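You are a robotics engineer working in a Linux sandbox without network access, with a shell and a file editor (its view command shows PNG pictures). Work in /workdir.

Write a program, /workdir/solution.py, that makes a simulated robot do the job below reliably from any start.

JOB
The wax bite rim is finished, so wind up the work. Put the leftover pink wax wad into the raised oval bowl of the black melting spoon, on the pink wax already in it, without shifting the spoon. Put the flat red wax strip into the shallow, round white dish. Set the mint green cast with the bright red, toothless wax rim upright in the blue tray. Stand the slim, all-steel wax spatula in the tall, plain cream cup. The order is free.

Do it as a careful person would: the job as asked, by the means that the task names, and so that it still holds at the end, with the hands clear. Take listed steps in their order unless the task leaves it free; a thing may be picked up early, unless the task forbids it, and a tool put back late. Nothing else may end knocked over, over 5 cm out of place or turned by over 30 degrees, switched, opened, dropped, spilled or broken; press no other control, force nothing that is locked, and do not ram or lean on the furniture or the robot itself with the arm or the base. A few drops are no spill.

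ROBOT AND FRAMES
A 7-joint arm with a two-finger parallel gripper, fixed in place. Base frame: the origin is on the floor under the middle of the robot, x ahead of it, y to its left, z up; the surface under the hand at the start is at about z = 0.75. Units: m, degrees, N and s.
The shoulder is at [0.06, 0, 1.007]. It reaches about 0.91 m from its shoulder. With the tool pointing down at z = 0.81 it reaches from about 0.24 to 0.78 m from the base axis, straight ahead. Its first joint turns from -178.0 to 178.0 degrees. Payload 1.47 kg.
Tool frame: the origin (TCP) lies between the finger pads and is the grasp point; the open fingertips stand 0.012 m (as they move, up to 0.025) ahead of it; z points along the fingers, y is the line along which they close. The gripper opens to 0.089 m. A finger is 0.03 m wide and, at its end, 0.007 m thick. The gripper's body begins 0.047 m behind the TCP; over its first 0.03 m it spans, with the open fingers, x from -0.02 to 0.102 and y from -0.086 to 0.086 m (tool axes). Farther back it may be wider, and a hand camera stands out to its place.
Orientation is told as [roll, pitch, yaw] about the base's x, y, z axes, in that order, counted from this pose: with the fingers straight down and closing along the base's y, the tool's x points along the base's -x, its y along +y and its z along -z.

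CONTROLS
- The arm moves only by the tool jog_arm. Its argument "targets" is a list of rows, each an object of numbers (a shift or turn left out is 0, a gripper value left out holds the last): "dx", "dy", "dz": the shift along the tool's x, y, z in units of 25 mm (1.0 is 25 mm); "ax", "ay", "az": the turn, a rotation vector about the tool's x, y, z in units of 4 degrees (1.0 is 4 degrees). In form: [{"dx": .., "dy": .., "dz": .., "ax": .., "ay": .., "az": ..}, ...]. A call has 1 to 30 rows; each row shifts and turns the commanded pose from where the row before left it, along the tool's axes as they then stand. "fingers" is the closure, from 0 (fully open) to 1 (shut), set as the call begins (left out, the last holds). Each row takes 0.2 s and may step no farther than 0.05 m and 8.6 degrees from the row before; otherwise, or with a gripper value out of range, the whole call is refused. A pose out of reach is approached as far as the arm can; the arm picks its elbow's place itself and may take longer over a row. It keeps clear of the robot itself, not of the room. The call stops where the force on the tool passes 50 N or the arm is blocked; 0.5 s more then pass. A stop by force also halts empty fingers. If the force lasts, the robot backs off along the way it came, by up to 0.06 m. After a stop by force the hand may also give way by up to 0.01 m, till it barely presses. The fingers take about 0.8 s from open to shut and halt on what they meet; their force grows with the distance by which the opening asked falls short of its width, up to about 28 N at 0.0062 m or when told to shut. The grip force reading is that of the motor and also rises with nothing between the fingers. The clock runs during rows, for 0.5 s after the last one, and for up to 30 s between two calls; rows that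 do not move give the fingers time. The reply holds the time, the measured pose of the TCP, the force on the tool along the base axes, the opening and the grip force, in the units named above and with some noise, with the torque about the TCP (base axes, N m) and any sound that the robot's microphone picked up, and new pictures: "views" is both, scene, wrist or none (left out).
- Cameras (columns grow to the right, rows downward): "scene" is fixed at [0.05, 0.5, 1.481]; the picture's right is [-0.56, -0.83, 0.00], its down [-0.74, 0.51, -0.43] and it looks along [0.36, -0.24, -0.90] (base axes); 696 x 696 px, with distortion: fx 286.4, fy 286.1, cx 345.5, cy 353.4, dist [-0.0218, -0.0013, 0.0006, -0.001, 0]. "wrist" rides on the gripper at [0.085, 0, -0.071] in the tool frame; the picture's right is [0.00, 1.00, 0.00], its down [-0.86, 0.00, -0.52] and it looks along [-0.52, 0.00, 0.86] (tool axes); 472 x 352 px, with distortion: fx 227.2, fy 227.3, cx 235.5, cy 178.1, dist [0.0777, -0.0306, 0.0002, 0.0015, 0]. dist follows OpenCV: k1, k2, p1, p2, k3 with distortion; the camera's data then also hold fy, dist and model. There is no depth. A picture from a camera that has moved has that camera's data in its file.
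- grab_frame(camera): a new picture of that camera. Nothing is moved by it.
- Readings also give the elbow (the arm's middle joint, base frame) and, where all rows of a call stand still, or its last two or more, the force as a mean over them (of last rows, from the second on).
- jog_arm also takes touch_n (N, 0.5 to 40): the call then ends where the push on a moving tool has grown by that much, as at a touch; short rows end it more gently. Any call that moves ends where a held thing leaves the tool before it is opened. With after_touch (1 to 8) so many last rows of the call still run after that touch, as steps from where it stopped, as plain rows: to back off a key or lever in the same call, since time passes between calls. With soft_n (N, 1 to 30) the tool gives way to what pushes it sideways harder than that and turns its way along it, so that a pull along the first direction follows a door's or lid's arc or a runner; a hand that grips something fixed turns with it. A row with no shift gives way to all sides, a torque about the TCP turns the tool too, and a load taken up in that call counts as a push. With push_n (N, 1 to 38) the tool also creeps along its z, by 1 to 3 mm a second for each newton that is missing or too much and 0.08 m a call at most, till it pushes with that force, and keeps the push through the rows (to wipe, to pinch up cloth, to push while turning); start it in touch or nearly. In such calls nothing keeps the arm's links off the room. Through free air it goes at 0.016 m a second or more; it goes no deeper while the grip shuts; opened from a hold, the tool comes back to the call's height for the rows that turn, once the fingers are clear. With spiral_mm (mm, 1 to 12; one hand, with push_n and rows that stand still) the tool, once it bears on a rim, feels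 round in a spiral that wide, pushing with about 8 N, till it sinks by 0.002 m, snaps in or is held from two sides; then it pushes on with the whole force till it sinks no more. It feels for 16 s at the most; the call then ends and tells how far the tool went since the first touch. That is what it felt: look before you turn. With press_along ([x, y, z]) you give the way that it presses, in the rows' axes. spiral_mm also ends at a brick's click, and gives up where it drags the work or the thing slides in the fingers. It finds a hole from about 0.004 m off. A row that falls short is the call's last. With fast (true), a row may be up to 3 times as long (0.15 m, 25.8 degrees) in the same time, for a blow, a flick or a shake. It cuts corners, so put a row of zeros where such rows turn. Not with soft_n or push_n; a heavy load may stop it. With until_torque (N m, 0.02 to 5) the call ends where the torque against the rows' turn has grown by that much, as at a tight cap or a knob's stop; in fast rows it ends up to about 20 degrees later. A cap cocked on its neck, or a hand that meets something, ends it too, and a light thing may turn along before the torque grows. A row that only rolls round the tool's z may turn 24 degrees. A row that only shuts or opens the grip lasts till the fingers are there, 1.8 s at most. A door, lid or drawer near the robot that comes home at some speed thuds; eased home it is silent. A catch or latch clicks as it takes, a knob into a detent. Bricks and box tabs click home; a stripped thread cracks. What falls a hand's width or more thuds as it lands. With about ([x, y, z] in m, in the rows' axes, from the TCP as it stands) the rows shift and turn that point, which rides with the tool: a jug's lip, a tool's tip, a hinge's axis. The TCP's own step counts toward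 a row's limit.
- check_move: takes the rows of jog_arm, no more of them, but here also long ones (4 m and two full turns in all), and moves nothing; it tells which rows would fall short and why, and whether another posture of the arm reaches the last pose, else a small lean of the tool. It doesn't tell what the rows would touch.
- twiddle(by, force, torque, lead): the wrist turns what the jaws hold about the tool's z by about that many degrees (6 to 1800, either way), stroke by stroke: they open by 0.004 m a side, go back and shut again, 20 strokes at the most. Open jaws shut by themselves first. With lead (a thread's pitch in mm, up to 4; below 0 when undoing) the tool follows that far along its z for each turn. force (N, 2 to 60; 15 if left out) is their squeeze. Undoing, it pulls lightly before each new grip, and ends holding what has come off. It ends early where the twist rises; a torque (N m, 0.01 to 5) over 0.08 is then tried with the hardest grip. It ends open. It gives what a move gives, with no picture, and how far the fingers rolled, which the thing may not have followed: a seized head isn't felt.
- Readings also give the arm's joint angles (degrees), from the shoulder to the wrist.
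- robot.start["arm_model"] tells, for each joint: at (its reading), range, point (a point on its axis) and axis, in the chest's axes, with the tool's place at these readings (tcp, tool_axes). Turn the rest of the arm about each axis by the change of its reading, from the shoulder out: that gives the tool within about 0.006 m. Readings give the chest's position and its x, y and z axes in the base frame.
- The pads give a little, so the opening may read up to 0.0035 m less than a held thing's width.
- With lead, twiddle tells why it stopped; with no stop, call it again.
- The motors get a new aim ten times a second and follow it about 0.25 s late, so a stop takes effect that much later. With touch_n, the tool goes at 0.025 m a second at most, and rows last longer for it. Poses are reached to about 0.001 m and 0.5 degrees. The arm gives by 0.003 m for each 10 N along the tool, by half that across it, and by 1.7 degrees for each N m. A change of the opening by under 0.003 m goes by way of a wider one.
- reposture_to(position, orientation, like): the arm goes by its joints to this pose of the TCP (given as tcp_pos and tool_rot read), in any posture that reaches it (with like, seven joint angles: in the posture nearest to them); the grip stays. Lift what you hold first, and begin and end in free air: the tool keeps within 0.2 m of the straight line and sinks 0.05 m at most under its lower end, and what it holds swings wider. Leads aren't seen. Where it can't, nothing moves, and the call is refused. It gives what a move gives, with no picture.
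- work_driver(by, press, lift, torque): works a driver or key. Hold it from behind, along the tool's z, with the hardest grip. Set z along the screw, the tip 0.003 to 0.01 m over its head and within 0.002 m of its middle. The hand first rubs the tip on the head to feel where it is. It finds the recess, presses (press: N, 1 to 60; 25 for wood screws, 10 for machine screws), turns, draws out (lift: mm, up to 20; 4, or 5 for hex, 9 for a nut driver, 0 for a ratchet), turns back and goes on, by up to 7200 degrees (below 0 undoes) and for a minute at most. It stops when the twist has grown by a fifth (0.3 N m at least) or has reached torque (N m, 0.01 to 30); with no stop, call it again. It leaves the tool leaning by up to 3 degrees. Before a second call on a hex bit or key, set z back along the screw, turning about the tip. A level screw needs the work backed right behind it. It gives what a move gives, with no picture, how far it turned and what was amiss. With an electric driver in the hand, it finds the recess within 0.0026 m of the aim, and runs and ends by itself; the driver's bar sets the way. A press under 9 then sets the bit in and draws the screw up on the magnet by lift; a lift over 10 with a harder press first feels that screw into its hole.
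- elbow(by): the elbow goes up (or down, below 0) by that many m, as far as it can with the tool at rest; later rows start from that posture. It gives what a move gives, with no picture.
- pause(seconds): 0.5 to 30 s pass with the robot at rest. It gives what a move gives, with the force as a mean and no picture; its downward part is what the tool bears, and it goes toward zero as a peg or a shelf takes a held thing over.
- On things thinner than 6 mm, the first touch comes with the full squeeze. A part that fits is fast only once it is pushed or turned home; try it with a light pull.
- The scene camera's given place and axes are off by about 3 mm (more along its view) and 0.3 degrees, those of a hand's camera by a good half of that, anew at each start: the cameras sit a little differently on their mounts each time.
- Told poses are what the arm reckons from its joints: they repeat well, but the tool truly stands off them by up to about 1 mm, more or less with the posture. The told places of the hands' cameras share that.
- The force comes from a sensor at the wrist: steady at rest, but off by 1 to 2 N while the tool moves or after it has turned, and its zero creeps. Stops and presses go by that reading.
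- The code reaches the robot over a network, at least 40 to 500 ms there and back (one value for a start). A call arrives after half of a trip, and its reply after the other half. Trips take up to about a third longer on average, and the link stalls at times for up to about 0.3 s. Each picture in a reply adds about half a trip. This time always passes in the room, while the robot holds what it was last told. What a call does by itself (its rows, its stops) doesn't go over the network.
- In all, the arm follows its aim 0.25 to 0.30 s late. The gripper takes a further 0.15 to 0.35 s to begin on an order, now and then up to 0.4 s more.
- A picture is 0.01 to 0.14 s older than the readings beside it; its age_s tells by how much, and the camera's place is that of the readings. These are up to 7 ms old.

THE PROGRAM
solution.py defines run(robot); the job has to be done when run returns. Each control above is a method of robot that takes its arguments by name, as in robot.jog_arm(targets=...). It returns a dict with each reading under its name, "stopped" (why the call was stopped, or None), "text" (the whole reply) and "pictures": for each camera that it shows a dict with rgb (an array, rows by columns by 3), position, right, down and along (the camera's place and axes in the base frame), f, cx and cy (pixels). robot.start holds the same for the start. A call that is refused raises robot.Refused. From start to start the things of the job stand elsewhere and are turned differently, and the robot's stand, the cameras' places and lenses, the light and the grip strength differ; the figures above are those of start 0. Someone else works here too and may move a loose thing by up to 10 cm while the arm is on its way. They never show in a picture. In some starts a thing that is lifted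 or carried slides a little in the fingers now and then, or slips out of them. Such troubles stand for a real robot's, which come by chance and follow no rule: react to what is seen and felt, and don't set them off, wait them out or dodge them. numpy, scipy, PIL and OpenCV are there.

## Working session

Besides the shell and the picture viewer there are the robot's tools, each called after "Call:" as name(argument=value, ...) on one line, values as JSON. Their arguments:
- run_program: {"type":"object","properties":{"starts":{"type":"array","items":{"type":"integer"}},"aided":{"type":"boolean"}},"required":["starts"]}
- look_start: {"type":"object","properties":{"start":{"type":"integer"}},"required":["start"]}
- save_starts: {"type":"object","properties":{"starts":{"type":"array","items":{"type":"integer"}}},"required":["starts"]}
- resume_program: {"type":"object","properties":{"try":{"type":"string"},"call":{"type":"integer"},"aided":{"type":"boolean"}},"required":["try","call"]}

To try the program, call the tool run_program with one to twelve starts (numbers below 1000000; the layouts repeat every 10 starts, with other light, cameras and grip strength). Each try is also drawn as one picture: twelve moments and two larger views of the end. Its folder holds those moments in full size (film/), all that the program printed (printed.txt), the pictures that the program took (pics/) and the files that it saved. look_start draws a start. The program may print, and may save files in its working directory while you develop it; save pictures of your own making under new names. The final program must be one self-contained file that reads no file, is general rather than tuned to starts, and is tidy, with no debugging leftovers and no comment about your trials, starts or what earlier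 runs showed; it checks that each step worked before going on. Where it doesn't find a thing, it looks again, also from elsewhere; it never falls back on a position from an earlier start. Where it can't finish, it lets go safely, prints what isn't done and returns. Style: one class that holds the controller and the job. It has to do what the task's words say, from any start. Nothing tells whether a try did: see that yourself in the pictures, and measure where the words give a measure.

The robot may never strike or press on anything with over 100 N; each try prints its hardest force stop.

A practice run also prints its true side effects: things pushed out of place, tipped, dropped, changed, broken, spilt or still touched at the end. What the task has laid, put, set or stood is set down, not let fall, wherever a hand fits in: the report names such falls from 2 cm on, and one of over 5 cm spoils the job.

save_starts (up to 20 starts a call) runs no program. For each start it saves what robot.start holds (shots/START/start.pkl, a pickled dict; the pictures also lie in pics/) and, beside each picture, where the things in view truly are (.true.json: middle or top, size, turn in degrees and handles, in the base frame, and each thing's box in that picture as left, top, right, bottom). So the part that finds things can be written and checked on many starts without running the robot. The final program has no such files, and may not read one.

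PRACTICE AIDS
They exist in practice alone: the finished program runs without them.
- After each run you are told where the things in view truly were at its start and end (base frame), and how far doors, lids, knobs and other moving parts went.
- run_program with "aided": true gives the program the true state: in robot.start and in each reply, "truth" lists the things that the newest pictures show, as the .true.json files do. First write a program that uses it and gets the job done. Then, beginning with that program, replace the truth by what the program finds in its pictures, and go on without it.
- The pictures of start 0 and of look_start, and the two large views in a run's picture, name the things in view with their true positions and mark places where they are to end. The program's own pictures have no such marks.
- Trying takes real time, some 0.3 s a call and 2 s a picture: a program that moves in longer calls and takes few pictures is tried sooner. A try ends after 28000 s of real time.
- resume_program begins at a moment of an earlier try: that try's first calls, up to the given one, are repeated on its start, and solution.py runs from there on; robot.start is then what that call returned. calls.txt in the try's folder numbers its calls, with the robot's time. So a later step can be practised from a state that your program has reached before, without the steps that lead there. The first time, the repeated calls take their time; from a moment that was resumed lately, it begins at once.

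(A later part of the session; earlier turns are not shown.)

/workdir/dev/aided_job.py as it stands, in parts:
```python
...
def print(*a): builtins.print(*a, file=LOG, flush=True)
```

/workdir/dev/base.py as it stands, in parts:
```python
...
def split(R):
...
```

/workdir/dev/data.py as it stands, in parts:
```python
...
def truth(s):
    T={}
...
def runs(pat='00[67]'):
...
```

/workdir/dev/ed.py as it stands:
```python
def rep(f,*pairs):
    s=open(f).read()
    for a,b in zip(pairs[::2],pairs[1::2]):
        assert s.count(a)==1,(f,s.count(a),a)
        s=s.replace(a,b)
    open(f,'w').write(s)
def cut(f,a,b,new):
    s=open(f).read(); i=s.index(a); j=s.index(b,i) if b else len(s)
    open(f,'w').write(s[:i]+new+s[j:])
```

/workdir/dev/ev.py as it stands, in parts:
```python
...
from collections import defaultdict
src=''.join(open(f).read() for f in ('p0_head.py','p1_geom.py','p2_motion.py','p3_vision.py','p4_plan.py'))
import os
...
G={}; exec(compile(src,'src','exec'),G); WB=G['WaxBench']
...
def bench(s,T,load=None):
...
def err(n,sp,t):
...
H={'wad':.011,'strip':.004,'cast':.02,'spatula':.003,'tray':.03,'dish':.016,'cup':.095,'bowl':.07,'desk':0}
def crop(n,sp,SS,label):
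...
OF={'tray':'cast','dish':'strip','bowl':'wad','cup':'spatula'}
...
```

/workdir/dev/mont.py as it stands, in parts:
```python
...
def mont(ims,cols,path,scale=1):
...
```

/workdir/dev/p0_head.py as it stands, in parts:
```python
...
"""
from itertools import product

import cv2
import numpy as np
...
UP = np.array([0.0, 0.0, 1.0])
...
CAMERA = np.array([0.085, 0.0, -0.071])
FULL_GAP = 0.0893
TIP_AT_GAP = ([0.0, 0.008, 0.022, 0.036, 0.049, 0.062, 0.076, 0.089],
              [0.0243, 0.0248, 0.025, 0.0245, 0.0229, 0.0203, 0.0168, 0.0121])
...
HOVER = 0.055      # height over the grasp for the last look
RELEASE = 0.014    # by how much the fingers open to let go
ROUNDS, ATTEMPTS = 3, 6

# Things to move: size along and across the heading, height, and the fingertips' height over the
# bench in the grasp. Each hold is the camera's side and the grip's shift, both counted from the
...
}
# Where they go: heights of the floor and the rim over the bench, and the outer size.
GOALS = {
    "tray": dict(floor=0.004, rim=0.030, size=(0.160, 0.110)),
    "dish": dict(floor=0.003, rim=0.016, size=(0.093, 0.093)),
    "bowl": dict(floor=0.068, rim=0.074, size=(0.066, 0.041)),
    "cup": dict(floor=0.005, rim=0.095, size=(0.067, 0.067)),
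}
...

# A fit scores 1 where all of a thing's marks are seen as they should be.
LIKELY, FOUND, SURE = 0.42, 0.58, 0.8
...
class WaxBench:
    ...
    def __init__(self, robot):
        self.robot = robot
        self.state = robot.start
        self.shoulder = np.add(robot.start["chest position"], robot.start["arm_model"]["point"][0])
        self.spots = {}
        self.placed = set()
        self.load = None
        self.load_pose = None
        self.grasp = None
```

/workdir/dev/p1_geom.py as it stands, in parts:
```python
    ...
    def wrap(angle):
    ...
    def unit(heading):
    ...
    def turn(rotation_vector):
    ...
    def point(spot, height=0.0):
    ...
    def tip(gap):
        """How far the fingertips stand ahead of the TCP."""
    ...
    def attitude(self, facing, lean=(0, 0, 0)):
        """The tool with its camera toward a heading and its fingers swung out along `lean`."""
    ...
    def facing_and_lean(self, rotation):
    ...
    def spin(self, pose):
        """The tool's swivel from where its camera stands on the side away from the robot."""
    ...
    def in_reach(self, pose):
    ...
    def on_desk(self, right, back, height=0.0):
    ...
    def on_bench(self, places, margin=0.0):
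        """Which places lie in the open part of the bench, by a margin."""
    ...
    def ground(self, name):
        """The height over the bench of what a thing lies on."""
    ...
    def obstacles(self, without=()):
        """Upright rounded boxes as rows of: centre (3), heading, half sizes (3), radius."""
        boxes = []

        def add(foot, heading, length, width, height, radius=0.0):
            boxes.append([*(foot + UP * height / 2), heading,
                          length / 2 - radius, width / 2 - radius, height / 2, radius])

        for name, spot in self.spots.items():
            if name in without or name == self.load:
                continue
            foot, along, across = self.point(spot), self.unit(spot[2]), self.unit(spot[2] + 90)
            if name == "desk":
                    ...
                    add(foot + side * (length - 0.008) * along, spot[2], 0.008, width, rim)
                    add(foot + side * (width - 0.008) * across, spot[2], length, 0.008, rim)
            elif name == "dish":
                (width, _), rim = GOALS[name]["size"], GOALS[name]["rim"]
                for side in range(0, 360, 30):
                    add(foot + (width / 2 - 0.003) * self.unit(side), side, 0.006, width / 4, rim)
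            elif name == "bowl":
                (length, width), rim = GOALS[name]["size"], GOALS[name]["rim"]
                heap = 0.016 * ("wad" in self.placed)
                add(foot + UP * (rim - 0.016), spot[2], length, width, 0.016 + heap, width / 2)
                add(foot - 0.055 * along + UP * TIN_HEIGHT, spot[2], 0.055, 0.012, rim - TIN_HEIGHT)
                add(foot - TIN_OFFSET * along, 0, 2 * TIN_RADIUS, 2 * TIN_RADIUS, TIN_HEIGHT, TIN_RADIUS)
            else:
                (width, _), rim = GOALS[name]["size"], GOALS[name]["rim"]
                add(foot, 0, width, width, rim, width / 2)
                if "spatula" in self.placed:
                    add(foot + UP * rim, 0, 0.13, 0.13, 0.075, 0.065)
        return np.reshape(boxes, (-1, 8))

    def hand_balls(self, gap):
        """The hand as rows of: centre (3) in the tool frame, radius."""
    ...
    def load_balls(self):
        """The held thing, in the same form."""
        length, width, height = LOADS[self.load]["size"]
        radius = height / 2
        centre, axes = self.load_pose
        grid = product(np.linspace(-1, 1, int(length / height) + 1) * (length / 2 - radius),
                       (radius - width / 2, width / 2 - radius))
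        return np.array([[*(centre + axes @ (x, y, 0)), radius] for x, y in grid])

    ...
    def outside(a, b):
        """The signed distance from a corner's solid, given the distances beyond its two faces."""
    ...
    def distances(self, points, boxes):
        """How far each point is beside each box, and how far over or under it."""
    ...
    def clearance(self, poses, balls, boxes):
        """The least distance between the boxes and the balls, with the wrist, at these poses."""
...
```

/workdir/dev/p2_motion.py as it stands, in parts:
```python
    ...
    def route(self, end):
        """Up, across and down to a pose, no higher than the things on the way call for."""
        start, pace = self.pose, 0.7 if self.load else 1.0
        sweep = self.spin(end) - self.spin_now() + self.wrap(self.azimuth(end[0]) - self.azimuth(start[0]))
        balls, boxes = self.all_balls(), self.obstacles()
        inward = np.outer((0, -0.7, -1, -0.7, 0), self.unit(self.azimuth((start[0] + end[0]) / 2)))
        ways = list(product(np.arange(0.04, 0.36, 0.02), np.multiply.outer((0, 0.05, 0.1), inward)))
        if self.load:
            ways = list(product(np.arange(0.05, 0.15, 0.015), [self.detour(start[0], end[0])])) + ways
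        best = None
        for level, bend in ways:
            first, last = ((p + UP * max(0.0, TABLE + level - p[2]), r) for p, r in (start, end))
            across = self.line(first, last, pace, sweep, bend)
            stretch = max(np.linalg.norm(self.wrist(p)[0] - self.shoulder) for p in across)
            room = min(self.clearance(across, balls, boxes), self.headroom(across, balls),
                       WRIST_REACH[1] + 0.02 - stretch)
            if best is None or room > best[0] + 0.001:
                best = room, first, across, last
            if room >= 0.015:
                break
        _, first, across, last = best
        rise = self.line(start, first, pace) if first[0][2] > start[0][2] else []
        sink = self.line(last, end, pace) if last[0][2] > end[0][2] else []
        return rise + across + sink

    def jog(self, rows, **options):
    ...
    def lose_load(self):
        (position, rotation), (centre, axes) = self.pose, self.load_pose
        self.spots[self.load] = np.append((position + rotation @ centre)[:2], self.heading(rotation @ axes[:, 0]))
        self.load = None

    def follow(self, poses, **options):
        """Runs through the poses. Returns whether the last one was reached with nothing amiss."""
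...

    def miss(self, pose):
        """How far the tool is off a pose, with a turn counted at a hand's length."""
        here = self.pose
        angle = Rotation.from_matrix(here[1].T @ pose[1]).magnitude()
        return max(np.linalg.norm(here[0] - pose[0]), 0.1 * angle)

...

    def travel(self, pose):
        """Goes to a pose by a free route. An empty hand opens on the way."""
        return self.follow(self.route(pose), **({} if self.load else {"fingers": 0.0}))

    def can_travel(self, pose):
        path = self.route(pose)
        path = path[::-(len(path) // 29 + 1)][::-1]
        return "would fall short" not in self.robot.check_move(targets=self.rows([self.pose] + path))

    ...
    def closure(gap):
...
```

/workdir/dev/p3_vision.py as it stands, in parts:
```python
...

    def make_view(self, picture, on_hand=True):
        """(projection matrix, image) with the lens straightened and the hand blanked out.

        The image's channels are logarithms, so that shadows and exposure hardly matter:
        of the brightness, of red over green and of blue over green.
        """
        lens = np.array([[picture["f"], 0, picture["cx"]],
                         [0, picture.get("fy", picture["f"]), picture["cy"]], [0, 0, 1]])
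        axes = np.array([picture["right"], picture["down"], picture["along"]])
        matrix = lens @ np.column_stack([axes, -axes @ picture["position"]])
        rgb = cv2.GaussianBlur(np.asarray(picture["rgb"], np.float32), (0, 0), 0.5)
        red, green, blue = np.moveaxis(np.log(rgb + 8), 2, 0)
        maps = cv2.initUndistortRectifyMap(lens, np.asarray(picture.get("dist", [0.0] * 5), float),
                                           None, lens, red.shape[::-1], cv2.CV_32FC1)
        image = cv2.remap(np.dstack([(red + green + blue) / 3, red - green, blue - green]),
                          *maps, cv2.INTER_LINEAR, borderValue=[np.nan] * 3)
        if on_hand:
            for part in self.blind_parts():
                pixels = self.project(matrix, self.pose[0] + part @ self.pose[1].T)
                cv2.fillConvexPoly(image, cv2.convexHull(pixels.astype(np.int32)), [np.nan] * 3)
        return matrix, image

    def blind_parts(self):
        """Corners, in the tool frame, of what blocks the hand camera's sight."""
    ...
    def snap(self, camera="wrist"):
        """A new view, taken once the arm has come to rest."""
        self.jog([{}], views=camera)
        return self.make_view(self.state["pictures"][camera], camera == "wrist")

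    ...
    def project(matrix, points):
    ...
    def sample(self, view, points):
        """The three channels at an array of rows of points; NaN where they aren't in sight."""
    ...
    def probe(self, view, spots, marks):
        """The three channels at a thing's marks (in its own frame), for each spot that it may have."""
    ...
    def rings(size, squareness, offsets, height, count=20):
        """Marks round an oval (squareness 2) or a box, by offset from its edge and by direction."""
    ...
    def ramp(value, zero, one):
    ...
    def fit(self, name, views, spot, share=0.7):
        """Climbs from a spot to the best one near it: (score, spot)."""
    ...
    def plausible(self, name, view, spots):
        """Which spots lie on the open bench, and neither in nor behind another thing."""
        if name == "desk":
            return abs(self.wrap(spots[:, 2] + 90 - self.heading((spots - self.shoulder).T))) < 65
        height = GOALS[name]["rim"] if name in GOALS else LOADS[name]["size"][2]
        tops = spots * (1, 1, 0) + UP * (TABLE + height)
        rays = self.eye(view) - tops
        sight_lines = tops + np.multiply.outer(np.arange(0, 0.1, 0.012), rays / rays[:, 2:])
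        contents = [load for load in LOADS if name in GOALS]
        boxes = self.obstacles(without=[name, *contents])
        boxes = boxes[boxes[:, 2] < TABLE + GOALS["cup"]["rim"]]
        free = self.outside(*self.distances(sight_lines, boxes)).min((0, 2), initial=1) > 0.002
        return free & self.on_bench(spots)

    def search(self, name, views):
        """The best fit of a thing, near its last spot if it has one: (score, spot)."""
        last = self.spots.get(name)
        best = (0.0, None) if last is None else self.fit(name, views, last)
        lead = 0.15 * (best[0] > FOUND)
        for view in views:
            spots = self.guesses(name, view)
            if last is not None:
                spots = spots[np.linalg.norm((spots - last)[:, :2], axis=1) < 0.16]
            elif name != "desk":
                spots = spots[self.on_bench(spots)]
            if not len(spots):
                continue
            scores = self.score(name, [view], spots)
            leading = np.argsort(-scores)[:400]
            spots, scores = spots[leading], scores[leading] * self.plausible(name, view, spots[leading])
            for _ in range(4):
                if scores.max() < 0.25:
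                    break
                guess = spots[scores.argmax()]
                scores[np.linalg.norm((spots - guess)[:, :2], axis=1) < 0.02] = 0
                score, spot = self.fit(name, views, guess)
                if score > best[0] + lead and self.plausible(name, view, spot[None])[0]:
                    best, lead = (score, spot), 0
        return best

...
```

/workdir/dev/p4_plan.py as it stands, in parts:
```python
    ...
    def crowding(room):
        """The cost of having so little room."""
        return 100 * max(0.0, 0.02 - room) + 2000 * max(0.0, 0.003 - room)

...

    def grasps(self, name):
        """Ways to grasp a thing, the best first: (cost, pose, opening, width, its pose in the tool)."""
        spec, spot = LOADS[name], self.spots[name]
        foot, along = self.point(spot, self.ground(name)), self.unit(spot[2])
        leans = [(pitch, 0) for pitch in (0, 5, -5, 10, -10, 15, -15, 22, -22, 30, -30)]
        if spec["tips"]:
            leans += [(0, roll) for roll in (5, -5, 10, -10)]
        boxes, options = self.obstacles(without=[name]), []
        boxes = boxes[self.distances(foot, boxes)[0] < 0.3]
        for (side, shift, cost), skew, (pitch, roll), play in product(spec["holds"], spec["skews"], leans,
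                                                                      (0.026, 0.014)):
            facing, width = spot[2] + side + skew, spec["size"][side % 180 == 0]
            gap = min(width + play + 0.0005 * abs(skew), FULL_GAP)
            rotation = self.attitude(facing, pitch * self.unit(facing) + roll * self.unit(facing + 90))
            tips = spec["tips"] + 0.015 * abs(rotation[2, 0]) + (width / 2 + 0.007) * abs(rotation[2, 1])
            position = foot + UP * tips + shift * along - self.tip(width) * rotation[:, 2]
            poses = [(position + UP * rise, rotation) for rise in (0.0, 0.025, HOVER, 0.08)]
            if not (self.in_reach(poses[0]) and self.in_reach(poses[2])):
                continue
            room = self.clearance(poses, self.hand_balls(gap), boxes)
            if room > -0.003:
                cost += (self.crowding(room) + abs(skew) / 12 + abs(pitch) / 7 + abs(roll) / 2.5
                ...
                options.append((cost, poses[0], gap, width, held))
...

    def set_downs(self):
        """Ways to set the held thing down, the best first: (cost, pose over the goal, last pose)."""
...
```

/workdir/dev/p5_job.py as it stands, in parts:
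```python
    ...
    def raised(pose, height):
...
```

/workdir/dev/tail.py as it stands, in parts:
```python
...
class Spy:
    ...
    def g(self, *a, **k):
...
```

View /tmp/a.png

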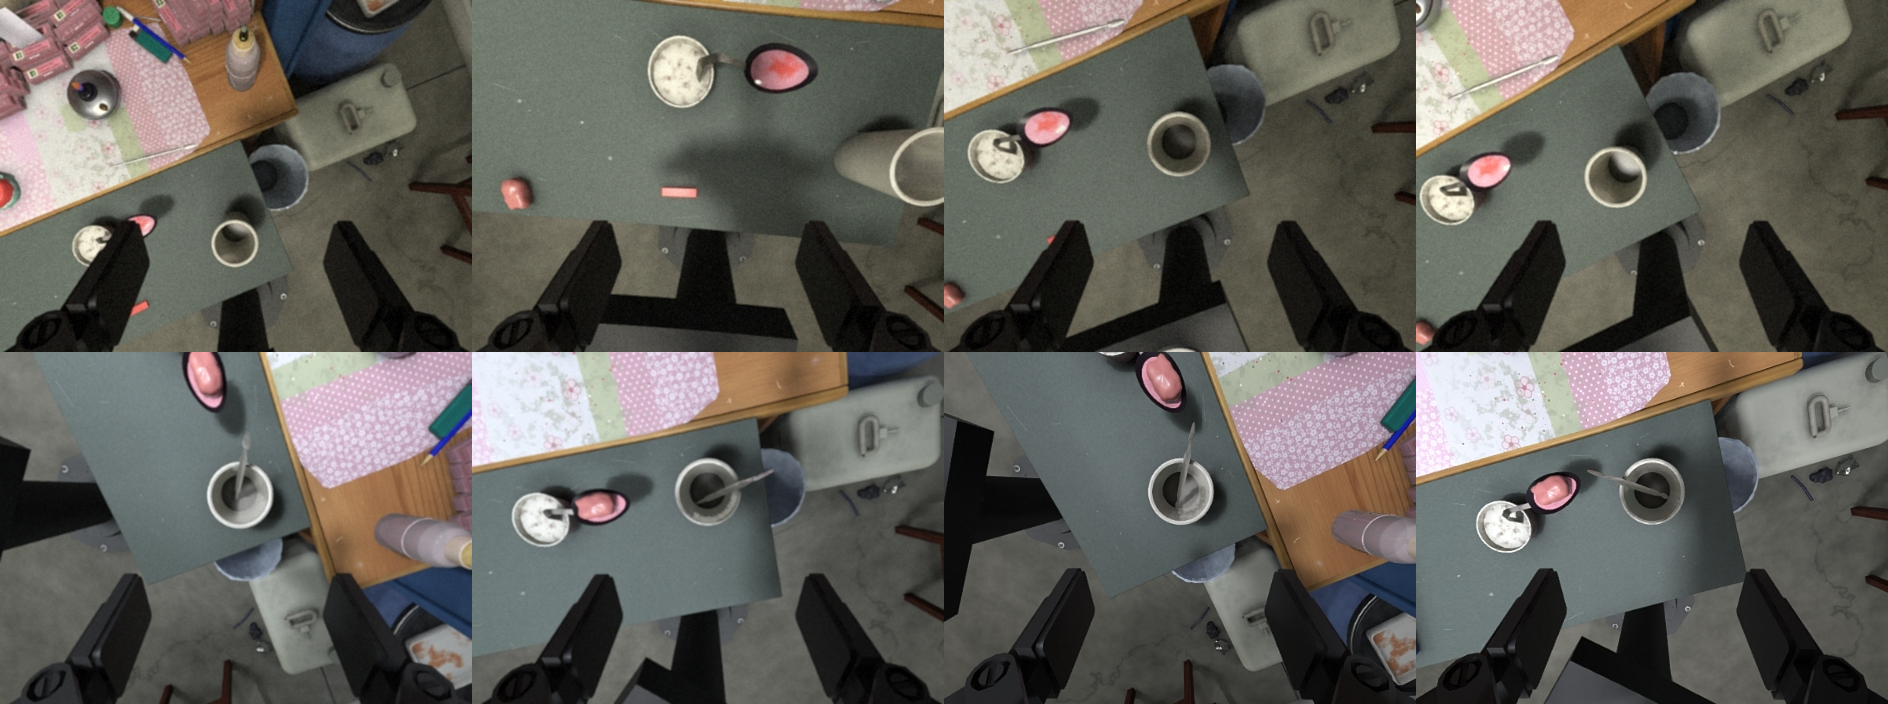

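```bash
cd /workdir/dev && cat > wb.py <<'E'
from ev import *
np.set_printoptions(suppress=True,precision=2,linewidth=200)
for run,S in runs('00[679]'):
    sv=[x[1] for x in S if x[0].startswith('survey') and 'wrist' in x[1]['pictures']][:5]
    T={}
    for s in sv[::-1]: T.update(truth(s))
    out=[]
    tab=[];cup=[];dish=[];allm=[]
    for s in sv:
        w=bench(s,T); v=w.make_view(s['pictures']['wrist'])
        P=np.array([[w.on_desk(a,b) for a in np.linspace(-.5,.25,40)] for b in np.linspace(-.24,-.02,12)])
        c=w.sample(v,P); tab.append(np.nanmedian(c.reshape(3,-1),1))
        cup.append(w.probe(v,T['cup'][None,:3],w.rings(np.array([.067,.067]),2,(-.02,-.007,-.002),.095)).reshape(3,-1))
        dish.append(w.probe(v,T['dish'][None,:3],w.rings(np.array([.093,.093]),2,(-.02,-.01),.005)).reshape(3,-1))
        im=v[1].reshape(-1,3); im=im[np.isfinite(im[:,0])]; allm.append(np.median(im,0))
    s0=[x[1] for x in S if 'scene' in x[1]['pictures']][0]
    v=w.make_view(s0['pictures']['scene'],False); c=w.sample(v,P); im=v[1].reshape(-1,3); im=im[np.isfinite(im[:,0])]
    print(run[9:].rjust(3),'table',np.nanmedian(tab,0),'sd',np.nanstd(tab,0)[1:],'cup',np.nanmedian(np.hstack(cup),1),'dish',np.nanmedian(np.hstack(dish),1),'all',np.median(allm,0)[1:],'| scene table',np.nanmedian(c.reshape(3,-1),1)[1:],'all',np.median(im,0)[1:])
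E
python wb.py 2>&1 | grep -v Warn
```

```text
  0 table [ 4.83 -0.03 -0.03] sd [0.01 0.  ] cup [ 4.5   0.09 -0.1 ] dish [ 5.53  0.03 -0.01] all [ 0.05 -0.04] | scene table [-0.04 -0.02] all [ 0.04 -0.06]
 11 table [ 4.98 -0.06 -0.03] sd [0.01 0.  ] cup [ 5.16  0.04 -0.06] dish [ 5.57 -0.    0.  ] all [ 0.01 -0.03] | scene table [-0.13  0.02] all [-0.04 -0.01]
 10 table [ 4.63 -0.07 -0.02] sd [0. 0.] cup [ 4.33  0.04 -0.08] dish [5.47 0.   0.04] all [ 0.02 -0.02] | scene table [-0.08 -0.04] all [ 0.01 -0.05]
 16 table [ 4.73 -0.09 -0.02] sd [0. 0.] cup [ 4.78  0.02 -0.06] dish [ 5.5  -0.01  0.03] all [-0.01 -0.03] | scene table [-0.07 -0.03] all [ 0.   -0.05]
 18 table [ 4.68 -0.07 -0.02] sd [0. 0.] cup [ 4.77  0.02 -0.05] dish [ 5.45 -0.    0.01] all [ 0.   -0.02] | scene table [-0.09 -0.01] all [-0.01 -0.02]
 19 table [ 4.7  -0.07  0.  ] sd [0. 0.] cup [ 4.72  0.04 -0.04] dish [5.51 0.01 0.04] all [ 0.01 -0.01] | scene table [-0.07 -0.05] all [ 0.01 -0.05]
  2 table [ 4.86 -0.13  0.  ] sd [0. 0.] cup [ 4.84 -0.03 -0.03] dish [ 5.5  -0.05  0.02] all [-0.05 -0.  ] | scene table [-0.09  0.01] all [-0.01 -0.03]
  3 table [ 4.78 -0.08 -0.01] sd [0.01 0.  ] cup [ 4.8   0.02 -0.05] dish [5.51 0.   0.02] all [ 0.   -0.01] | scene table [-0.1   0.01] all [-0.02 -0.02]
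  4 table [ 4.98 -0.09 -0.02] sd [0. 0.] cup [ 5.06  0.02 -0.05] dish [5.57 0.   0.  ] all [-0.   -0.03] | scene table [-0.09 -0.02] all [-0.01 -0.02]
  5 table [ 4.94 -0.12 -0.  ] sd [0. 0.] cup [ 4.92 -0.02 -0.04] dish [ 5.57 -0.   -0.  ] all [-0.04 -0.01] | scene table [-0.05 -0.01] all [ 0.04 -0.05]
  6 table [ 4.93 -0.11  0.  ] sd [0. 0.] cup [ 4.99 -0.02 -0.03] dish [ 5.54 -0.04  0.02] all [-0.04  0.  ] | scene table [-0.07 -0.02] all [ 0.01 -0.05]
  7 table [ 4.9  -0.07 -0.02] sd [0.01 0.  ] cup [ 4.92  0.03 -0.05] dish [5.56 0.   0.01] all [ 0.01 -0.02] | scene table [-0.12 -0.02] all [-0.04 -0.02]
  8 table [ 4.87 -0.04 -0.02] sd [0. 0.] cup [ 4.98  0.06 -0.06] dish [5.56 0.01 0.  ] all [ 0.03 -0.03] | scene table [-0.09 -0.01] all [-0.   -0.02]
  9 table [ 4.78 -0.07 -0.  ] sd [0. 0.] cup [ 4.84  0.03 -0.04] dish [5.51 0.   0.03] all [ 0.   -0.01] | scene table [-0.04 -0.01] all [ 0.05 -0.05]
 20 table [ 4.73 -0.08 -0.02] sd [0. 0.] cup [ 4.56  0.02 -0.09] dish [ 5.5  -0.01  0.03] all [-0.01 -0.03] | scene table [-0.09 -0.  ] all [-0.01 -0.03]
 21 table [ 4.79 -0.1   0.  ] sd [0. 0.] cup [ 4.73 -0.   -0.04] dish [ 5.55 -0.02  0.01] all [-0.02 -0.  ] | scene table [-0.05 -0.02] all [ 0.03 -0.04]
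 22 table [ 4.92 -0.11 -0.01] sd [0. 0.] cup [ 4.6  -0.   -0.08] dish [ 5.57 -0.   -0.  ] all [-0.03 -0.01] | scene table [-0.08 -0.02] all [ 0.01 -0.04]
 23 table [ 4.82 -0.09  0.01] sd [0. 0.] cup [ 4.86  0.01 -0.03] dish [ 5.54 -0.02  0.04] all [-0.02  0.  ] | scene table [-0.07 -0.01] all [ 0.02 -0.06]
 24 table [ 4.72 -0.08  0.01] sd [0. 0.] cup [ 5.06  0.01 -0.03] dish [ 5.51 -0.01  0.05] all [-0.01  0.  ] | scene table [-0.08 -0.02] all [ 0.   -0.04]
 25 table [ 4.77 -0.09 -0.  ] sd [0. 0.] cup [ 4.68  0.01 -0.04] dish [ 5.52 -0.02  0.02] all [-0.02 -0.  ] | scene table [-0.07 -0.  ] all [ 0.02 -0.02]
 26 table [ 4.78 -0.13  0.02] sd [0. 0.] cup [ 4.7  -0.03 -0.03] dish [ 5.52 -0.06  0.04] all [-0.06  0.02] | scene table [-0.04 -0.02] all [ 0.05 -0.04]
 27 table [ 4.73 -0.06 -0.09] sd [0. 0.] cup [ 4.53  0.03 -0.14] dish [ 5.51  0.   -0.04] all [ 0.  -0.1] | scene table [-0.08 -0.02] all [ 0.   -0.03]
 28 table [ 4.69 -0.07 -0.02] sd [0. 0.] cup [ 4.75  0.03 -0.05] dish [ 5.52 -0.    0.02] all [-0.   -0.02] | scene table [-0.09 -0.03] all [-0.01 -0.03]
 29 table [ 4.84 -0.12  0.01] sd [0. 0.] cup [ 4.8  -0.01 -0.05] dish [ 5.53 -0.04  0.03] all [-0.05  0.  ] | scene table [-0.07 -0.01] all [ 0.01 -0.03]
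```

```bash
cd /workdir/dev && cp p?_*.py old/ 2>/dev/null; mkdir -p v9 && cp p?_*.py v9/; grep -h '>> moved' ../runs/009_*/log.txt | sed 's/^ *//' | python -c "
import sys,re,numpy as np
for l in sys.stdin:
    v=[np.array(x.replace(',',' ').split(),float) for x in re.findall(r'\[([^\]]*)\]',l)]
    if np.linalg.norm(v[0]-v[1])>0.03: print(round(np.linalg.norm(v[0]-v[1]),3),l.strip()[9:150])
"; grep -c 'left the tool' ../runs/009_*/log.txt; python - <<'E'
from ev import *
np.set_printoptions(suppress=True,precision=2,linewidth=200)
for run,S in runs('009'):
    T={}
    for x in S[:6][::-1]: T.update(truth(x[1]))
    d=T['desk']; print(run[9:],'desk',d[:3],' '.join('%s(%.2f %.2f)'%(n,(T[n][:2]-d[:2])@uv(d[2]),(T[n][:2]-d[:2])@uv(d[2]+90)) for n in ('cast','strip','wad','spatula','tray','dish','cup')))
E
```

```text
0.067 396.1 steel wax spatula [0.494 0.314 0.831] [0.546 0.272 0.825] tcp [0.5957, 0.2658, 0.8423]
0.031 397.7 steel wax spatula [0.546 0.272 0.825] [0.521 0.289 0.83 ] tcp [0.5902, 0.2631, 0.8706]
0.099 100.9 red wax strip [0.428 0.393 0.752] [0.485 0.312 0.752] tcp [0.4256, 0.3959, 0.7852]
0.036 156.9 melting spoon bowl [0.447 0.319 0.776] [0.433 0.326 0.808] tcp [0.4839, 0.3147, 0.8379]
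0.038 319.4 white plastic dish [0.223 0.696 0.758] [0.226 0.674 0.789] tcp [0.2388, 0.6437, 0.7842]
0.041 323.8 white plastic dish [0.225 0.675 0.789] [0.214 0.699 0.758] tcp [0.2369, 0.643, 0.8185]
0.054 515.7 white plastic dish [0.229 0.671 0.774] [0.21  0.72  0.786] tcp [0.223, 0.6782, 0.8101]
0.089 520.3 white plastic dish [0.21  0.72  0.787] [0.184 0.712 0.872] tcp [0.1972, 0.6703, 0.8968]
0.05 523.5 white plastic dish [0.184 0.712 0.872] [0.183 0.697 0.92 ] tcp [0.2146, 0.6674, 0.9447]
0.149 528.9 white plastic dish [0.183 0.697 0.92 ] [0.228 0.671 0.78 ] tcp [0.2514, 0.634, 0.8043]
0.032 568.7 white plastic dish [0.228 0.672 0.758] [0.238 0.658 0.785] tcp [0.258, 0.623, 0.7848]
0.04 573.2 white plastic dish [0.242 0.653 0.791] [0.238 0.676 0.758] tcp [0.2564, 0.622, 0.8192]
0.097 169.4 red wax strip [0.381 0.067 0.752] [0.477 0.083 0.752] tcp [0.3802, 0.0671, 0.7825]
../runs/009_start20/log.txt:0
../runs/009_start21/log.txt:0
../runs/009_start22/log.txt:0
../runs/009_start23/log.txt:0
../runs/009_start24/log.txt:0
../runs/009_start25/log.txt:1
../runs/009_start26/log.txt:2
../runs/009_start27/log.txt:0
../runs/009_start28/log.txt:0
../runs/009_start29/log.txt:2
20 desk [  0.39   0.38 -45.  ] cast(-0.05 0.05) strip(0.24 -0.04) wad(-0.21 -0.03) spatula(0.12 0.06) tray(-0.41 -0.11) dish(-0.29 0.06) cup(0.19 -0.23)
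21 desk [  0.42   0.49 -45.  ] cast(-0.09 0.09) strip(0.09 -0.21) wad(-0.06 -0.24) spatula(0.14 0.13) tray(-0.39 -0.17) dish(-0.37 0.03) cup(0.19 -0.08)
22 desk [  0.39   0.45 -45.  ] cast(-0.10 0.11) strip(-0.01 -0.22) wad(0.15 -0.23) spatula(0.05 0.05) tray(-0.21 -0.17) dish(-0.39 0.05) cup(0.20 -0.14)
23 desk [  0.39   0.38 -45.  ] cast(-0.08 0.11) strip(0.18 -0.15) wad(-0.11 -0.23) spatula(0.08 0.05) tray(-0.24 -0.14) dish(-0.33 0.08) cup(0.24 -0.04)
24 desk [  0.46   0.38 -45.  ] cast(-0.15 0.08) strip(0.13 -0.15) wad(-0.11 -0.05) spatula(0.16 0.05) tray(-0.42 -0.05) dish(-0.36 0.11) cup(0.20 -0.15)
25 desk [  0.42   0.42 -45.  ] cast(-0.08 0.07) strip(0.02 -0.01) wad(-0.15 -0.02) spatula(0.08 0.07) tray(-0.29 -0.15) dish(-0.35 0.08) cup(0.17 -0.09)
26 desk [  0.42   0.42 -45.  ] cast(-0.04 0.08) strip(-0.10 -0.07) wad(-0.10 -0.12) spatula(0.12 0.05) tray(-0.27 -0.16) dish(-0.35 0.07) cup(0.19 -0.19)
27 desk [  0.59   0.05 -90.  ] cast(-0.16 0.08) strip(-0.02 -0.21) wad(-0.22 -0.23) spatula(0.12 0.04) tray(-0.41 -0.17) dish(-0.34 0.07) cup(0.20 -0.15)
28 desk [  0.59  -0.   -90.  ] cast(-0.11 0.06) strip(0.08 -0.23) wad(-0.23 -0.23) spatula(0.12 0.06) tray(-0.45 -0.14) dish(-0.30 0.04) cup(0.22 -0.06)
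29 desk [  0.49   0.42 -45.  ] cast(-0.02 0.06) strip(-0.12 -0.06) wad(0.15 -0.08) spatula(0.12 0.08) tray(-0.39 -0.13) dish(-0.36 0.05) cup(0.08 -0.20)
```

```bash
cd /workdir/dev && python - <<'E'
from ed import *
cut('p0_head.py','# Things to move:','# Where they go','''# Things to move: size along and across the heading, height, the fingertips' height over the bench
# in the grasp, and how far above that a pad still bites. A hold is the camera's side, counted from
# the thing's heading, the grip's shift toward that side, and a cost. Pinches are holds that only
# serve to draw a thing out of a tight spot. A skewed grip turns the thing straight as it shuts.
LOADS = {
    "cast": dict(goal="tray", size=(0.060, 0.063, 0.031), tips=0.005, bite=0.012, skews=(0,),
                 holds=[(90, 0, 0), (270, 0, 0), (0, -0.007, 0.7), (180, 0.007, 0.7)],
                 pinches=[*product((90, 270), (-0.01, 0.01)), (0, -0.018), (180, 0.018)]),
    "strip": dict(goal="dish", size=(0.046, 0.012, 0.005), tips=0.0, bite=0.0035, skews=(0, -12, 12, -24, 24),
                  holds=[(side, shift, 70 * abs(shift)) for side in (0, 180)
                         for shift in (0, -0.01, 0.01, -0.019, 0.019)],
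                  pinches=[*product((0, 180), (-0.028, 0.028)), *product((90, 270), (0, -0.006, 0.006, -0.012, 0.012))]),
    "wad": dict(goal="bowl", size=(0.040, 0.026, 0.020), tips=0.005, bite=0.006, skews=(0, -15, 15),
                holds=[(0, 0, 0), (180, 0, 0), (90, 0, 4), (270, 0, 4)],
                pinches=[*product((0, 180), (-0.014, 0.014)), *product((90, 270), (-0.009, 0.009))]),
    "spatula": dict(goal="cup", size=(0.165, 0.006, 0.006), tips=0.0, bite=0.0025, skews=(0,),
                    holds=[(0, 0.04, 0), (180, 0.04, 0), (0, -0.04, 2.5), (180, -0.04, 2.5)],
                    pinches=[*product((0, 180), (0, -0.02, 0.02, -0.055, 0.055))]),
}
''')
cut('p4_plan.py','    def grasps(self','    def set_downs','''    def grips(self, name):
        """All ways to put the fingers round a thing, whatever stands near it."""
        spec, spot = LOADS[name], self.spots[name]
        foot = self.point(spot, self.ground(name))
        leans = [(0, 0)] + [(side * pitch, 0) for pitch in (5, 10, 15, 22, 30, 40, 50) for side in (1, -1)]
        if spec["tips"]:
            leans += [(0, roll) for roll in (5, -5, 10, -10)]
        holds = spec["holds"] + [(side, shift, PINCH_COST + 70 * abs(shift)) for side, shift in spec["pinches"]]
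        for (side, shift, cost), skew, (pitch, roll) in product(holds, spec["skews"], leans):
            facing = spot[2] + side + skew
            length, width = np.roll(spec["size"][:2], side // 90)
            rotation = self.attitude(facing, pitch * self.unit(facing) + roll * self.unit(facing + 90))
            # Pitched fingers bite only near their lower corner.
            biting = min(FINGER_WIDTH, spec["bite"] / max(abs(rotation[2, 0]), 1e-6))
            if abs(shift) > (length + biting) / 2 - min(biting, 0.008):
                continue
            corner = (foot + shift * self.unit(facing - skew) - np.sign(pitch) * biting / 2 * self.unit(facing)
                      + UP * (spec["tips"] + (width / 2 + 0.007) * abs(rotation[2, 1])))
            position = corner + rotation @ (np.sign(pitch) * FINGER_WIDTH / 2, 0, -self.tip(width))
            middle = foot + UP * spec["size"][2] / 2 + shift * (self.unit(facing - skew) - self.unit(facing))
            firm = cost < PINCH_COST and biting > 0.009 and abs(pitch) <= 30
            yield SimpleNamespace(
                cost=max(cost, PINCH_COST * (not firm)) + abs(skew) / 12 + abs(pitch) / 7 + abs(roll) / 2.5,
                pose=(position, rotation), width=width, firm=firm,
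                load_pose=(rotation.T @ (middle - position), rotation.T @ self.turn(UP * (spot[2] + skew))))

    def grasps(self, name, failed):
        """The grips that there is room for, with opening and approach. Those like a failed one cost more."""
        boxes, options = self.obstacles(without=[name]), []
        boxes = boxes[self.distances(self.point(self.spots[name]), boxes)[0] < 0.3]
        for grip, play in product(self.grips(name), (0.026, 0.018, 0.011)):
            position, rotation = grip.pose
            over = position - HOVER * rotation[:, 2], rotation
            gap = min(grip.width + play + 0.029 * abs(grip.load_pose[1][1, :2]).min(), FULL_GAP)
            if not (self.in_reach(grip.pose) and self.in_reach(over)):
                continue
            approach = [((position + over[0]) / 2, rotation)] + [self.raised(over, rise) for rise in (0, 0.025, 0.05)]
            shutting = np.vstack([self.hand_balls(opening) for opening in np.linspace(grip.width, gap, 3)])
            room = min(self.clearance(approach, self.hand_balls(gap), boxes), self.clearance([grip.pose], shutting, boxes))
            if room > LEAST_ROOM:
                cost = (grip.cost + self.crowding(room) + 80 * (0.026 - play) + (self.spin(over) / 200) ** 2
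                        + sum(self.ramp(self.miss(grip.pose, other.pose), 0.08, 0) for other in failed))
                options.append(SimpleNamespace(**{**vars(grip), "cost": cost, "over": over, "gap": gap}))
        return options

''')
rep('p0_head.py','from itertools import product\n','from itertools import product\nfrom types import SimpleNamespace\n',
'FULL_GAP = 0.0893\n','FULL_GAP, FINGER_WIDTH = 0.0893, 0.03\n',
'ROUNDS, ATTEMPTS','LEAST_ROOM = 0.002  # between the hand and other things\nPINCH_COST = 5\nROUNDS, ATTEMPTS')
rep('p2_motion.py','''    def miss(self, pose):
        """How far the tool is off a pose, with a turn counted at a hand's length."""
        here = self.pose
''','''    def miss(self, pose, here=None):
        """How far the tool is off a pose, with a turn counted at a hand's length."""
        here = here or self.pose
''')
rep('p4_plan.py','return 100 * max(0.0, 0.02 - room) + 2000 * max(0.0, 0.003 - room)','return 100 * max(0.0, 0.02 - room) + 1500 * max(0.0, 0.006 - room)')
E
cat > mc.py <<'E'
from ev import *
np.set_printoptions(suppress=True,precision=3,linewidth=200)
def layouts():
    for run,S in runs('009'):
        T={}
        for x in S[:6][::-1]: T.update(truth(x[1]))
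        w=WB(Rb); w.state=S[3][1]; w.spots={k:v[:3].copy() for k,v in T.items()}
        yield run[9:],w
if __name__=='__main__':
    rng=np.random.default_rng(int(sys.argv[2])); n=sys.argv[1]; R=[]; N=0
    for run,w in layouts():
        s0=w.spots[n].copy(); boxes=w.obstacles([n]); sz=G['LOADS'][n]['size']
        for k in range(int(sys.argv[3])):
            w.spots[n]=s0+np.append(rng.uniform(.06,.1)*uv(rng.uniform(0,360)),rng.uniform(-40,40))*(k>0)
            sp=w.spots[n]
            out=w.rings(sz,2.7 if n in('wad','cast') else 12,[0],0,60)[0]@w.turn(G['UP']*sp[2]).T+w.point(sp,sz[2]/2)
            d=w.outside(*w.distances(out,boxes)).min(); lv=w.distances(out,boxes[boxes[:,2]<.9])[0].min()
            if d<0.004 or not w.on_bench(out).all() or w.ground(n): continue
            N+=1
            if lv>0.05 and k: continue
            t0=time.time(); g=sorted(w.grasps(n,[]),key=lambda o:o.cost); t=time.time()-t0
            dk=w.spots['desk']; where='(%.3f %.3f)'%((sp[:2]-dk[:2])@uv(dk[2]),(sp[:2]-dk[:2])@uv(dk[2]+90))
            if not g: print(run,k,where,'d %.3f %.3f'%(d,lv),'NONE'); R.append('none'); continue
            o=g[0]; f,l=w.facing_and_lean(o.pose[1]); R.append('firm' if o.firm else 'pinch')
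            if k==0 or o.cost>4: print(run,k,where,'d %.3f %.3f'%(d,lv),'cost %.1f firm %d side %.0f lean %.0f gap %.3f room %.3f'%(o.cost,o.firm,w.wrap(f-sp[2]),np.linalg.norm(l),o.gap,w.clearance([o.pose,o.over],w.hand_balls(o.gap),boxes)),o.load_pose[0],'t %.1f'%t)
        w.spots[n]=s0
    print(n,N,{k:R.count(k) for k in set(R)})
E
(python mc.py strip 0 12 > /tmp/m1 & python mc.py wad 0 12 > /tmp/m2; wait); cat /tmp/m1 /tmp/m2
```

```text
20 0 (0.240 -0.037) d 0.110 0.110 cost 0.0 firm 1 side -180 lean 0 gap 0.038 room 0.030 [0.    0.    0.022] t 2.4
21 0 (0.086 -0.215) d 0.107 0.107 cost 0.2 firm 1 side -180 lean 0 gap 0.038 room 0.052 [0.    0.    0.022] t 2.2
21 3 (0.029 -0.138) d 0.038 0.037 cost 4.1 firm 1 side -156 lean 0 gap 0.030 room 0.007 [0.    0.    0.022] t 2.4
21 6 (0.075 -0.142) d 0.065 0.044 cost 4.9 firm 1 side -24 lean 5 gap 0.038 room 0.007 [ 0.01  -0.     0.025] t 2.3
22 0 (-0.005 -0.222) d 0.089 0.089 cost 0.2 firm 1 side 0 lean 0 gap 0.038 room 0.061 [0.    0.    0.022] t 2.4
22 5 (0.001 -0.125) d 0.018 0.018 cost 7.5 firm 0 side -102 lean 0 gap 0.072 room 0.014 [0.012 0.    0.021] t 2.3
23 0 (0.184 -0.152) d 0.073 0.073 cost 0.0 firm 1 side -180 lean 0 gap 0.038 room 0.024 [0.    0.    0.022] t 2.1
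23 6 (0.127 -0.075) d 0.058 0.017 cost 5.3 firm 1 side 156 lean 5 gap 0.038 room 0.009 [-0.019  0.     0.025] t 2.3
24 0 (0.125 -0.150) d 0.034 0.034 cost 3.7 firm 1 side -168 lean 0 gap 0.038 room 0.007 [-0.019 -0.     0.022] t 2.1
24 3 (0.056 -0.099) d 0.028 -0.006 cost 7.5 firm 1 side 156 lean 22 gap 0.038 room 0.011 [0.008 0.    0.031] t 2.2
24 7 (0.068 -0.106) d 0.038 -0.003 cost 5.4 firm 1 side 156 lean 5 gap 0.038 room 0.009 [0.019 0.    0.025] t 2.2
25 0 (0.022 -0.013) d 0.030 0.029 cost 6.6 firm 0 side 90 lean 0 gap 0.072 room 0.012 [-0.012  0.     0.021] t 2.2
25 1 (0.068 -0.086) d 0.036 -0.020 cost 21.6 firm 0 side 156 lean 50 gap 0.023 room 0.003 [0.001 0.    0.04 ] t 2.1
25 2 (0.096 0.004) d 0.047 0.047 cost 4.6 firm 1 side 12 lean 5 gap 0.038 room 0.007 [-0.019 -0.     0.025] t 2.2
25 5 (0.078 0.048) d 0.005 0.005 cost 7.8 firm 0 side 102 lean 0 gap 0.072 room 0.010 [0.012 0.    0.021] t 2.1
25 7 (0.042 -0.078) d 0.011 -0.010 cost 16.6 firm 0 side 156 lean 50 gap 0.030 room 0.006 [ 0.001 -0.     0.04 ] t 2.1
26 0 (-0.099 -0.066) d 0.020 0.020 cost 1.7 firm 1 side -180 lean 0 gap 0.038 room 0.016 [-0.019 -0.     0.022] t 2.4
27 0 (-0.020 -0.213) d 0.102 0.102 cost 0.2 firm 1 side 0 lean 0 gap 0.038 room 0.057 [0.    0.    0.022] t 2.1
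28 0 (0.080 -0.228) d 0.127 0.114 cost 0.0 firm 1 side -180 lean 0 gap 0.038 room 0.045 [0.    0.    0.022] t 1.8
29 0 (-0.121 -0.061) d 0.043 0.043 cost 0.1 firm 1 side -180 lean 0 gap 0.038 room 0.037 [0.    0.    0.022] t 2.7
strip 82 {'firm': 37, 'pinch': 5}
20 0 (-0.210 -0.031) d 0.052 0.052 cost 0.0 firm 1 side -180 lean 0 gap 0.052 room 0.048 [0.   0.   0.02] t 1.7
21 0 (-0.056 -0.244) d 0.108 0.108 cost 0.0 firm 1 side -180 lean 0 gap 0.052 room 0.084 [0.   0.   0.02] t 1.3
22 0 (0.147 -0.232) d 0.051 0.051 cost 0.8 firm 1 side 0 lean 0 gap 0.052 room 0.018 [0.   0.   0.02] t 1.2
22 10 (0.234 -0.205) d 0.028 0.028 cost 5.8 firm 1 side 90 lean 0 gap 0.066 room 0.006 [0.    0.    0.019] t 1.3
23 0 (-0.110 -0.226) d 0.079 0.079 cost 0.1 firm 1 side 0 lean 0 gap 0.052 room 0.058 [0.   0.   0.02] t 1.3
24 0 (-0.110 -0.048) d 0.043 0.043 cost 1.1 firm 1 side 0 lean 0 gap 0.052 room 0.009 [0.   0.   0.02] t 1.7
25 0 (-0.153 -0.022) d 0.070 0.070 cost 0.0 firm 1 side 0 lean 0 gap 0.052 room 0.052 [0.   0.   0.02] t 1.8
25 4 (-0.134 0.057) d 0.014 0.014 cost 5.2 firm 1 side -90 lean 0 gap 0.066 room 0.012 [0.    0.    0.019] t 1.5
25 9 (-0.197 -0.067) d 0.016 0.016 cost 4.5 firm 1 side 90 lean 0 gap 0.066 room 0.022 [0.    0.    0.019] t 1.5
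25 11 (-0.132 0.064) d 0.005 0.005 cost 7.7 firm 0 side 90 lean 5 gap 0.066 room 0.011 [-0.009  0.     0.021] t 1.3
26 0 (-0.099 -0.124) d 0.022 0.021 cost 2.7 firm 1 side -165 lean 0 gap 0.052 room 0.007 [0.   0.   0.02] t 1.5
26 2 (-0.078 -0.065) d 0.004 -0.006 cost 12.1 firm 0 side -75 lean 10 gap 0.066 room 0.013 [-0.009 -0.     0.024] t 1.5
26 5 (-0.152 -0.182) d 0.007 0.007 cost 4.2 firm 1 side -15 lean 10 gap 0.052 room 0.007 [0.001 0.    0.023] t 1.4
27 0 (-0.222 -0.231) d 0.101 0.101 cost 0.0 firm 1 side 0 lean 0 gap 0.052 room 0.068 [0.   0.   0.02] t 1.4
28 0 (-0.231 -0.235) d 0.139 0.139 cost 0.0 firm 1 side -180 lean 0 gap 0.052 room 0.111 [0.   0.   0.02] t 1.4
29 0 (0.151 -0.078) d 0.058 0.033 cost 4.2 firm 1 side 90 lean 0 gap 0.066 room 0.027 [0.    0.    0.019] t 1.3
29 1 (0.064 -0.071) d 0.028 -0.020 NONE
29 10 (0.090 -0.053) d 0.044 -0.020 cost 9.5 firm 0 side 165 lean 5 gap 0.052 room 0.009 [-0.014  0.     0.022] t 1.2
29 11 (0.057 -0.058) d 0.028 -0.020 NONE
wad 78 {'none': 2, 'pinch': 3, 'firm': 38}
```

```bash
cd /workdir/dev && python - <<'E'
from ed import *
rep('p0_head.py','''        self.placed = set()
        self.load = None
        self.load_pose = None
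''','''        self.placed = set()
        self.released = set()
        self.tints = {"wrist": 0.0, "scene": 0.0}
        self.load = None
''','''# A fit scores''','''# The median colour of a wide view of the room in true colours, in the channels of a view.
ROOM_COLOUR = (0.0, -0.02)

# A fit scores''')
rep('p1_geom.py','centre, axes = self.load_pose','centre, axes = self.grasp.load_pose',
'''        boxes = []

        def add''','''        boxes, heaped = [], self.released - {self.load, *without}

        def add''','0.016 * ("wad" in self.placed)','0.016 * ("wad" in heaped)','if "spatula" in self.placed:','if "spatula" in heaped:')
rep('p2_motion.py','''self.pose, self.load_pose
''','''self.pose, self.grasp.load_pose
''','''        self.load = None
''','''        self.released.add(self.load)
        self.load = None
''','''        return rise + across + sink
''','''        return rise, across + sink
''','''"""Up, across and down to a pose, no higher than the things on the way call for."""''','''"""The way up, and the way across and down to a pose, no higher than the things call for."""''',
'''    def travel(self, pose):
        """Goes to a pose by a free route. An empty hand opens on the way."""
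        return self.follow(self.route(pose), **({} if self.load else {"fingers": 0.0}))
''','''    def travel(self, pose, gap=FULL_GAP):
        """Goes to a pose by a free route. An empty hand opens to the gap once it has risen."""
        rise, onward = self.route(pose)
        if self.load or abs(self.gap - gap) < 0.003:
            return self.follow(rise + onward)
        return (not rise or self.follow(rise)) and self.follow(onward, fingers=self.closure(gap))
''','path = self.route(pose)\n','path = sum(self.route(pose), [])\n')
rep('p3_vision.py','''    def make_view(self, picture, on_hand=True):
        """(projection matrix, image) with the lens straightened and the hand blanked out.
''','''    def make_view(self, camera, blind_parts=()):
        """(projection matrix, image) of the last picture, with lens and tint corrected and parts blanked out.
''','''        lens = np.array([[picture["f"]''','''        picture = self.state["pictures"][camera]
        lens = np.array([[picture["f"]''',
'''        if on_hand:
            for part in self.blind_parts():
                pixels = self.project(matrix, self.pose[0] + part @ self.pose[1].T)
                cv2.fillConvexPoly(image, cv2.convexHull(pixels.astype(np.int32)), [np.nan] * 3)
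        return matrix, image
''','''        image[..., 1:] -= self.tints[camera]
        for part in blind_parts:
            pixels = self.project(matrix, self.pose[0] + part @ self.pose[1].T)
            cv2.fillConvexPoly(image, cv2.convexHull(pixels.astype(np.int32)), [np.nan] * 3)
        return matrix, image

    def balance(self, camera, views):
        """Learns a camera's tint from wide views, and returns them with it taken out."""
        tint = np.nanmedian([image[..., 1:] for _, image in views], axis=(0, 1, 2)) - ROOM_COLOUR
        self.tints[camera] += tint
        for _, image in views:
            image[..., 1:] -= tint
        return views
''','centre, axes = self.load_pose','centre, axes = self.grasp.load_pose',
'return self.make_view(self.state["pictures"][camera], camera == "wrist")','return self.make_view(camera, self.blind_parts() if camera == "wrist" else ())',
'''        contents = [load for load in LOADS if name in GOALS]
        boxes = self.obstacles(without=[name, *contents])
''','''        boxes = self.obstacles(without=[name, "tray", "dish", *(LOADS if name in GOALS else ())])
''','''        best = (0.0, None) if last is None else self.fit(name, views, last)
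''','''        best = (0.0, None) if last is None else self.fit(name, views, last)
        if best[0] and not any(self.plausible(name, view, best[1][None]) for view in views):
            best = 0.0, None
''')
E
cat > ds.py <<'E'
"""all logged wrist shots, in one form"""
from ev import *
from types import SimpleNamespace as NS
np.set_printoptions(suppress=True,precision=3,linewidth=200)
warnings.filterwarnings('ignore')
def frames(pat):
    for run,S in runs(pat):
        w=WB(Rb); T={}
        sv=[x[1] for x in S if x[0].startswith('survey') and 'wrist' in x[1]['pictures']][:5]
        for s in sv[::-1]: T.update(truth(s))
        def view(s): w.state=s; return w.make_view('wrist',w.blind_parts())
        V=w.balance('wrist',[view(s) for s in sv]); desk=T['desk']
        def setup():
            T['desk']=desk; w.spots={k:v[:3] for k,v in T.items()}
            w.released={n for n in ('wad','spatula') if T[n][3]>.81}
        setup()
        yield run,-1,'SURVEY',w,V,T,sv
        for i,x in enumerate(S):
            s=x[1]; T.update(truth(s))
            if 'wrist' not in s['pictures'] or i<6: continue
            setup(); w.state=s; p,r=w.pose
            if len(x)>2: w.load=x[3]; w.grasp=NS(load_pose=x[4])
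            else:
                k=x[0].split(); w.load=None
                if k[0] in('goal','over','down','lifted') and s['finger_gap']>.002:
                    w.load=OF.get(k[1],k[1]); w.grasp=NS(load_pose=(r.T@(T[w.load][[0,1,3]]-p),np.diag([1.,-1,-1])))
            yield run,i,x[0],w,[view(s)],T,[s]
E
cat > ev2.py <<'E'
from ds import *
names=sys.argv[1].split(','); R=defaultdict(list); F=len(sys.argv)>3
for run,i,tag,w,V,T,SS in frames(sys.argv[2]):
    last=tag.split('/')[-1].split()
    for n in names:
        if n==w.load or (n in('wad','spatula') and T[n][3]>.8) or (n in G['LOADS'] and T[n][3]>.775): true=False
        else: true=True
        lab=run[2:3]+':'+run[9:]+'#%d'%i
        def rec(kind,sc,sp): R[n,kind].append((lab,sc,err(n,sp,T[n]),crop(n,sp,SS,f'{lab} {kind} {sc:.2f}')))
        if true and (i<0 or (last[0] in('locate','look','goal','check','put','confirm') and n in last) or (last[0]=='is_placed' and last[1] in (n,OF.get(n)))):
            if np.isfinite([w.sample(v,w.point(T[n],H[n])[None,None])[0] for v in V]).any(): rec('survey' if i<0 else 'look',*w.fit(n,V,T[n][:3]))
        elif true and last[0] in('still_there','over','down','hover','at') and n in last and n!='cup': rec('near',*w.fit(n,V,T[n][:3],.2))
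        if F and (i<0 or last[0] in('locate','look','check','is_placed','confirm')) and (i<0 or i%int(sys.argv[3])==0):
            keep=w.spots.pop(n); old=w.plausible; rad=(0.11 if n=='spatula' else 0.03)*true
            w.plausible=lambda n_,v,sp: old(n_,v,sp)&(np.linalg.norm(sp[:,:2]-T[n][:2],axis=1)>rad)
            rec('FALSE survey' if i<0 else 'FALSE',*w.search(n,V)); del w.plausible; w.spots[n]=keep
IM=defaultdict(list)
for (n,k),L in sorted(R.items()):
    sc=np.array([l[1] for l in L]); E=np.array([l[2] for l in L]); o=np.argsort(-sc if 'FALSE' in k else sc)
    IM[n]+=[L[i][3] for i in o[:4]]
    print(f'{n:8s}{k:13s}',len(L),'med %.2f'%np.median(sc),[(L[i][0],round(float(sc[i]),2)) for i in o[:6]],'' if 'FALSE' in k else 'err95 %s max %s'%(np.percentile(abs(E),95,axis=0).round(1),abs(E).max(0).round(1)))
for n,I in IM.items(): mont(I,4,f'/tmp/ev_{n}.png')
E
time python ev2.py cup '00[679]' 2
```

```text
cup     FALSE         226 med 0.44 [('9:27#116', 0.58), ('9:28#28', 0.57), ('9:27#88', 0.57), ('9:21#82', 0.55), ('9:28#20', 0.54), ('9:23#34', 0.54)] 
cup     FALSE survey  24 med 0.35 [('9:22#-1', 0.47), ('9:20#-1', 0.47), ('9:26#-1', 0.44), ('7:10#-1', 0.42), ('6:0#-1', 0.41), ('7:18#-1', 0.39)] 
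cup     look          83 med 0.95 [('9:27#58', 0.77), ('9:27#116', 0.78), ('9:27#59', 0.8), ('9:27#16', 0.82), ('9:27#114', 0.83), ('9:27#15', 0.83)] err95 [2.5 3.5 0. ] max [4.  4.5 0. ]
cup     survey        24 med 0.97 [('7:3#-1', 0.91), ('7:9#-1', 0.92), ('7:4#-1', 0.93), ('9:20#-1', 0.94), ('9:23#-1', 0.94), ('9:28#-1', 0.94)] err95 [2.9 3.8 0. ] max [3. 4. 0.]
real	0m34.892s
user	1m4.774s
sys	0m0.594s
```

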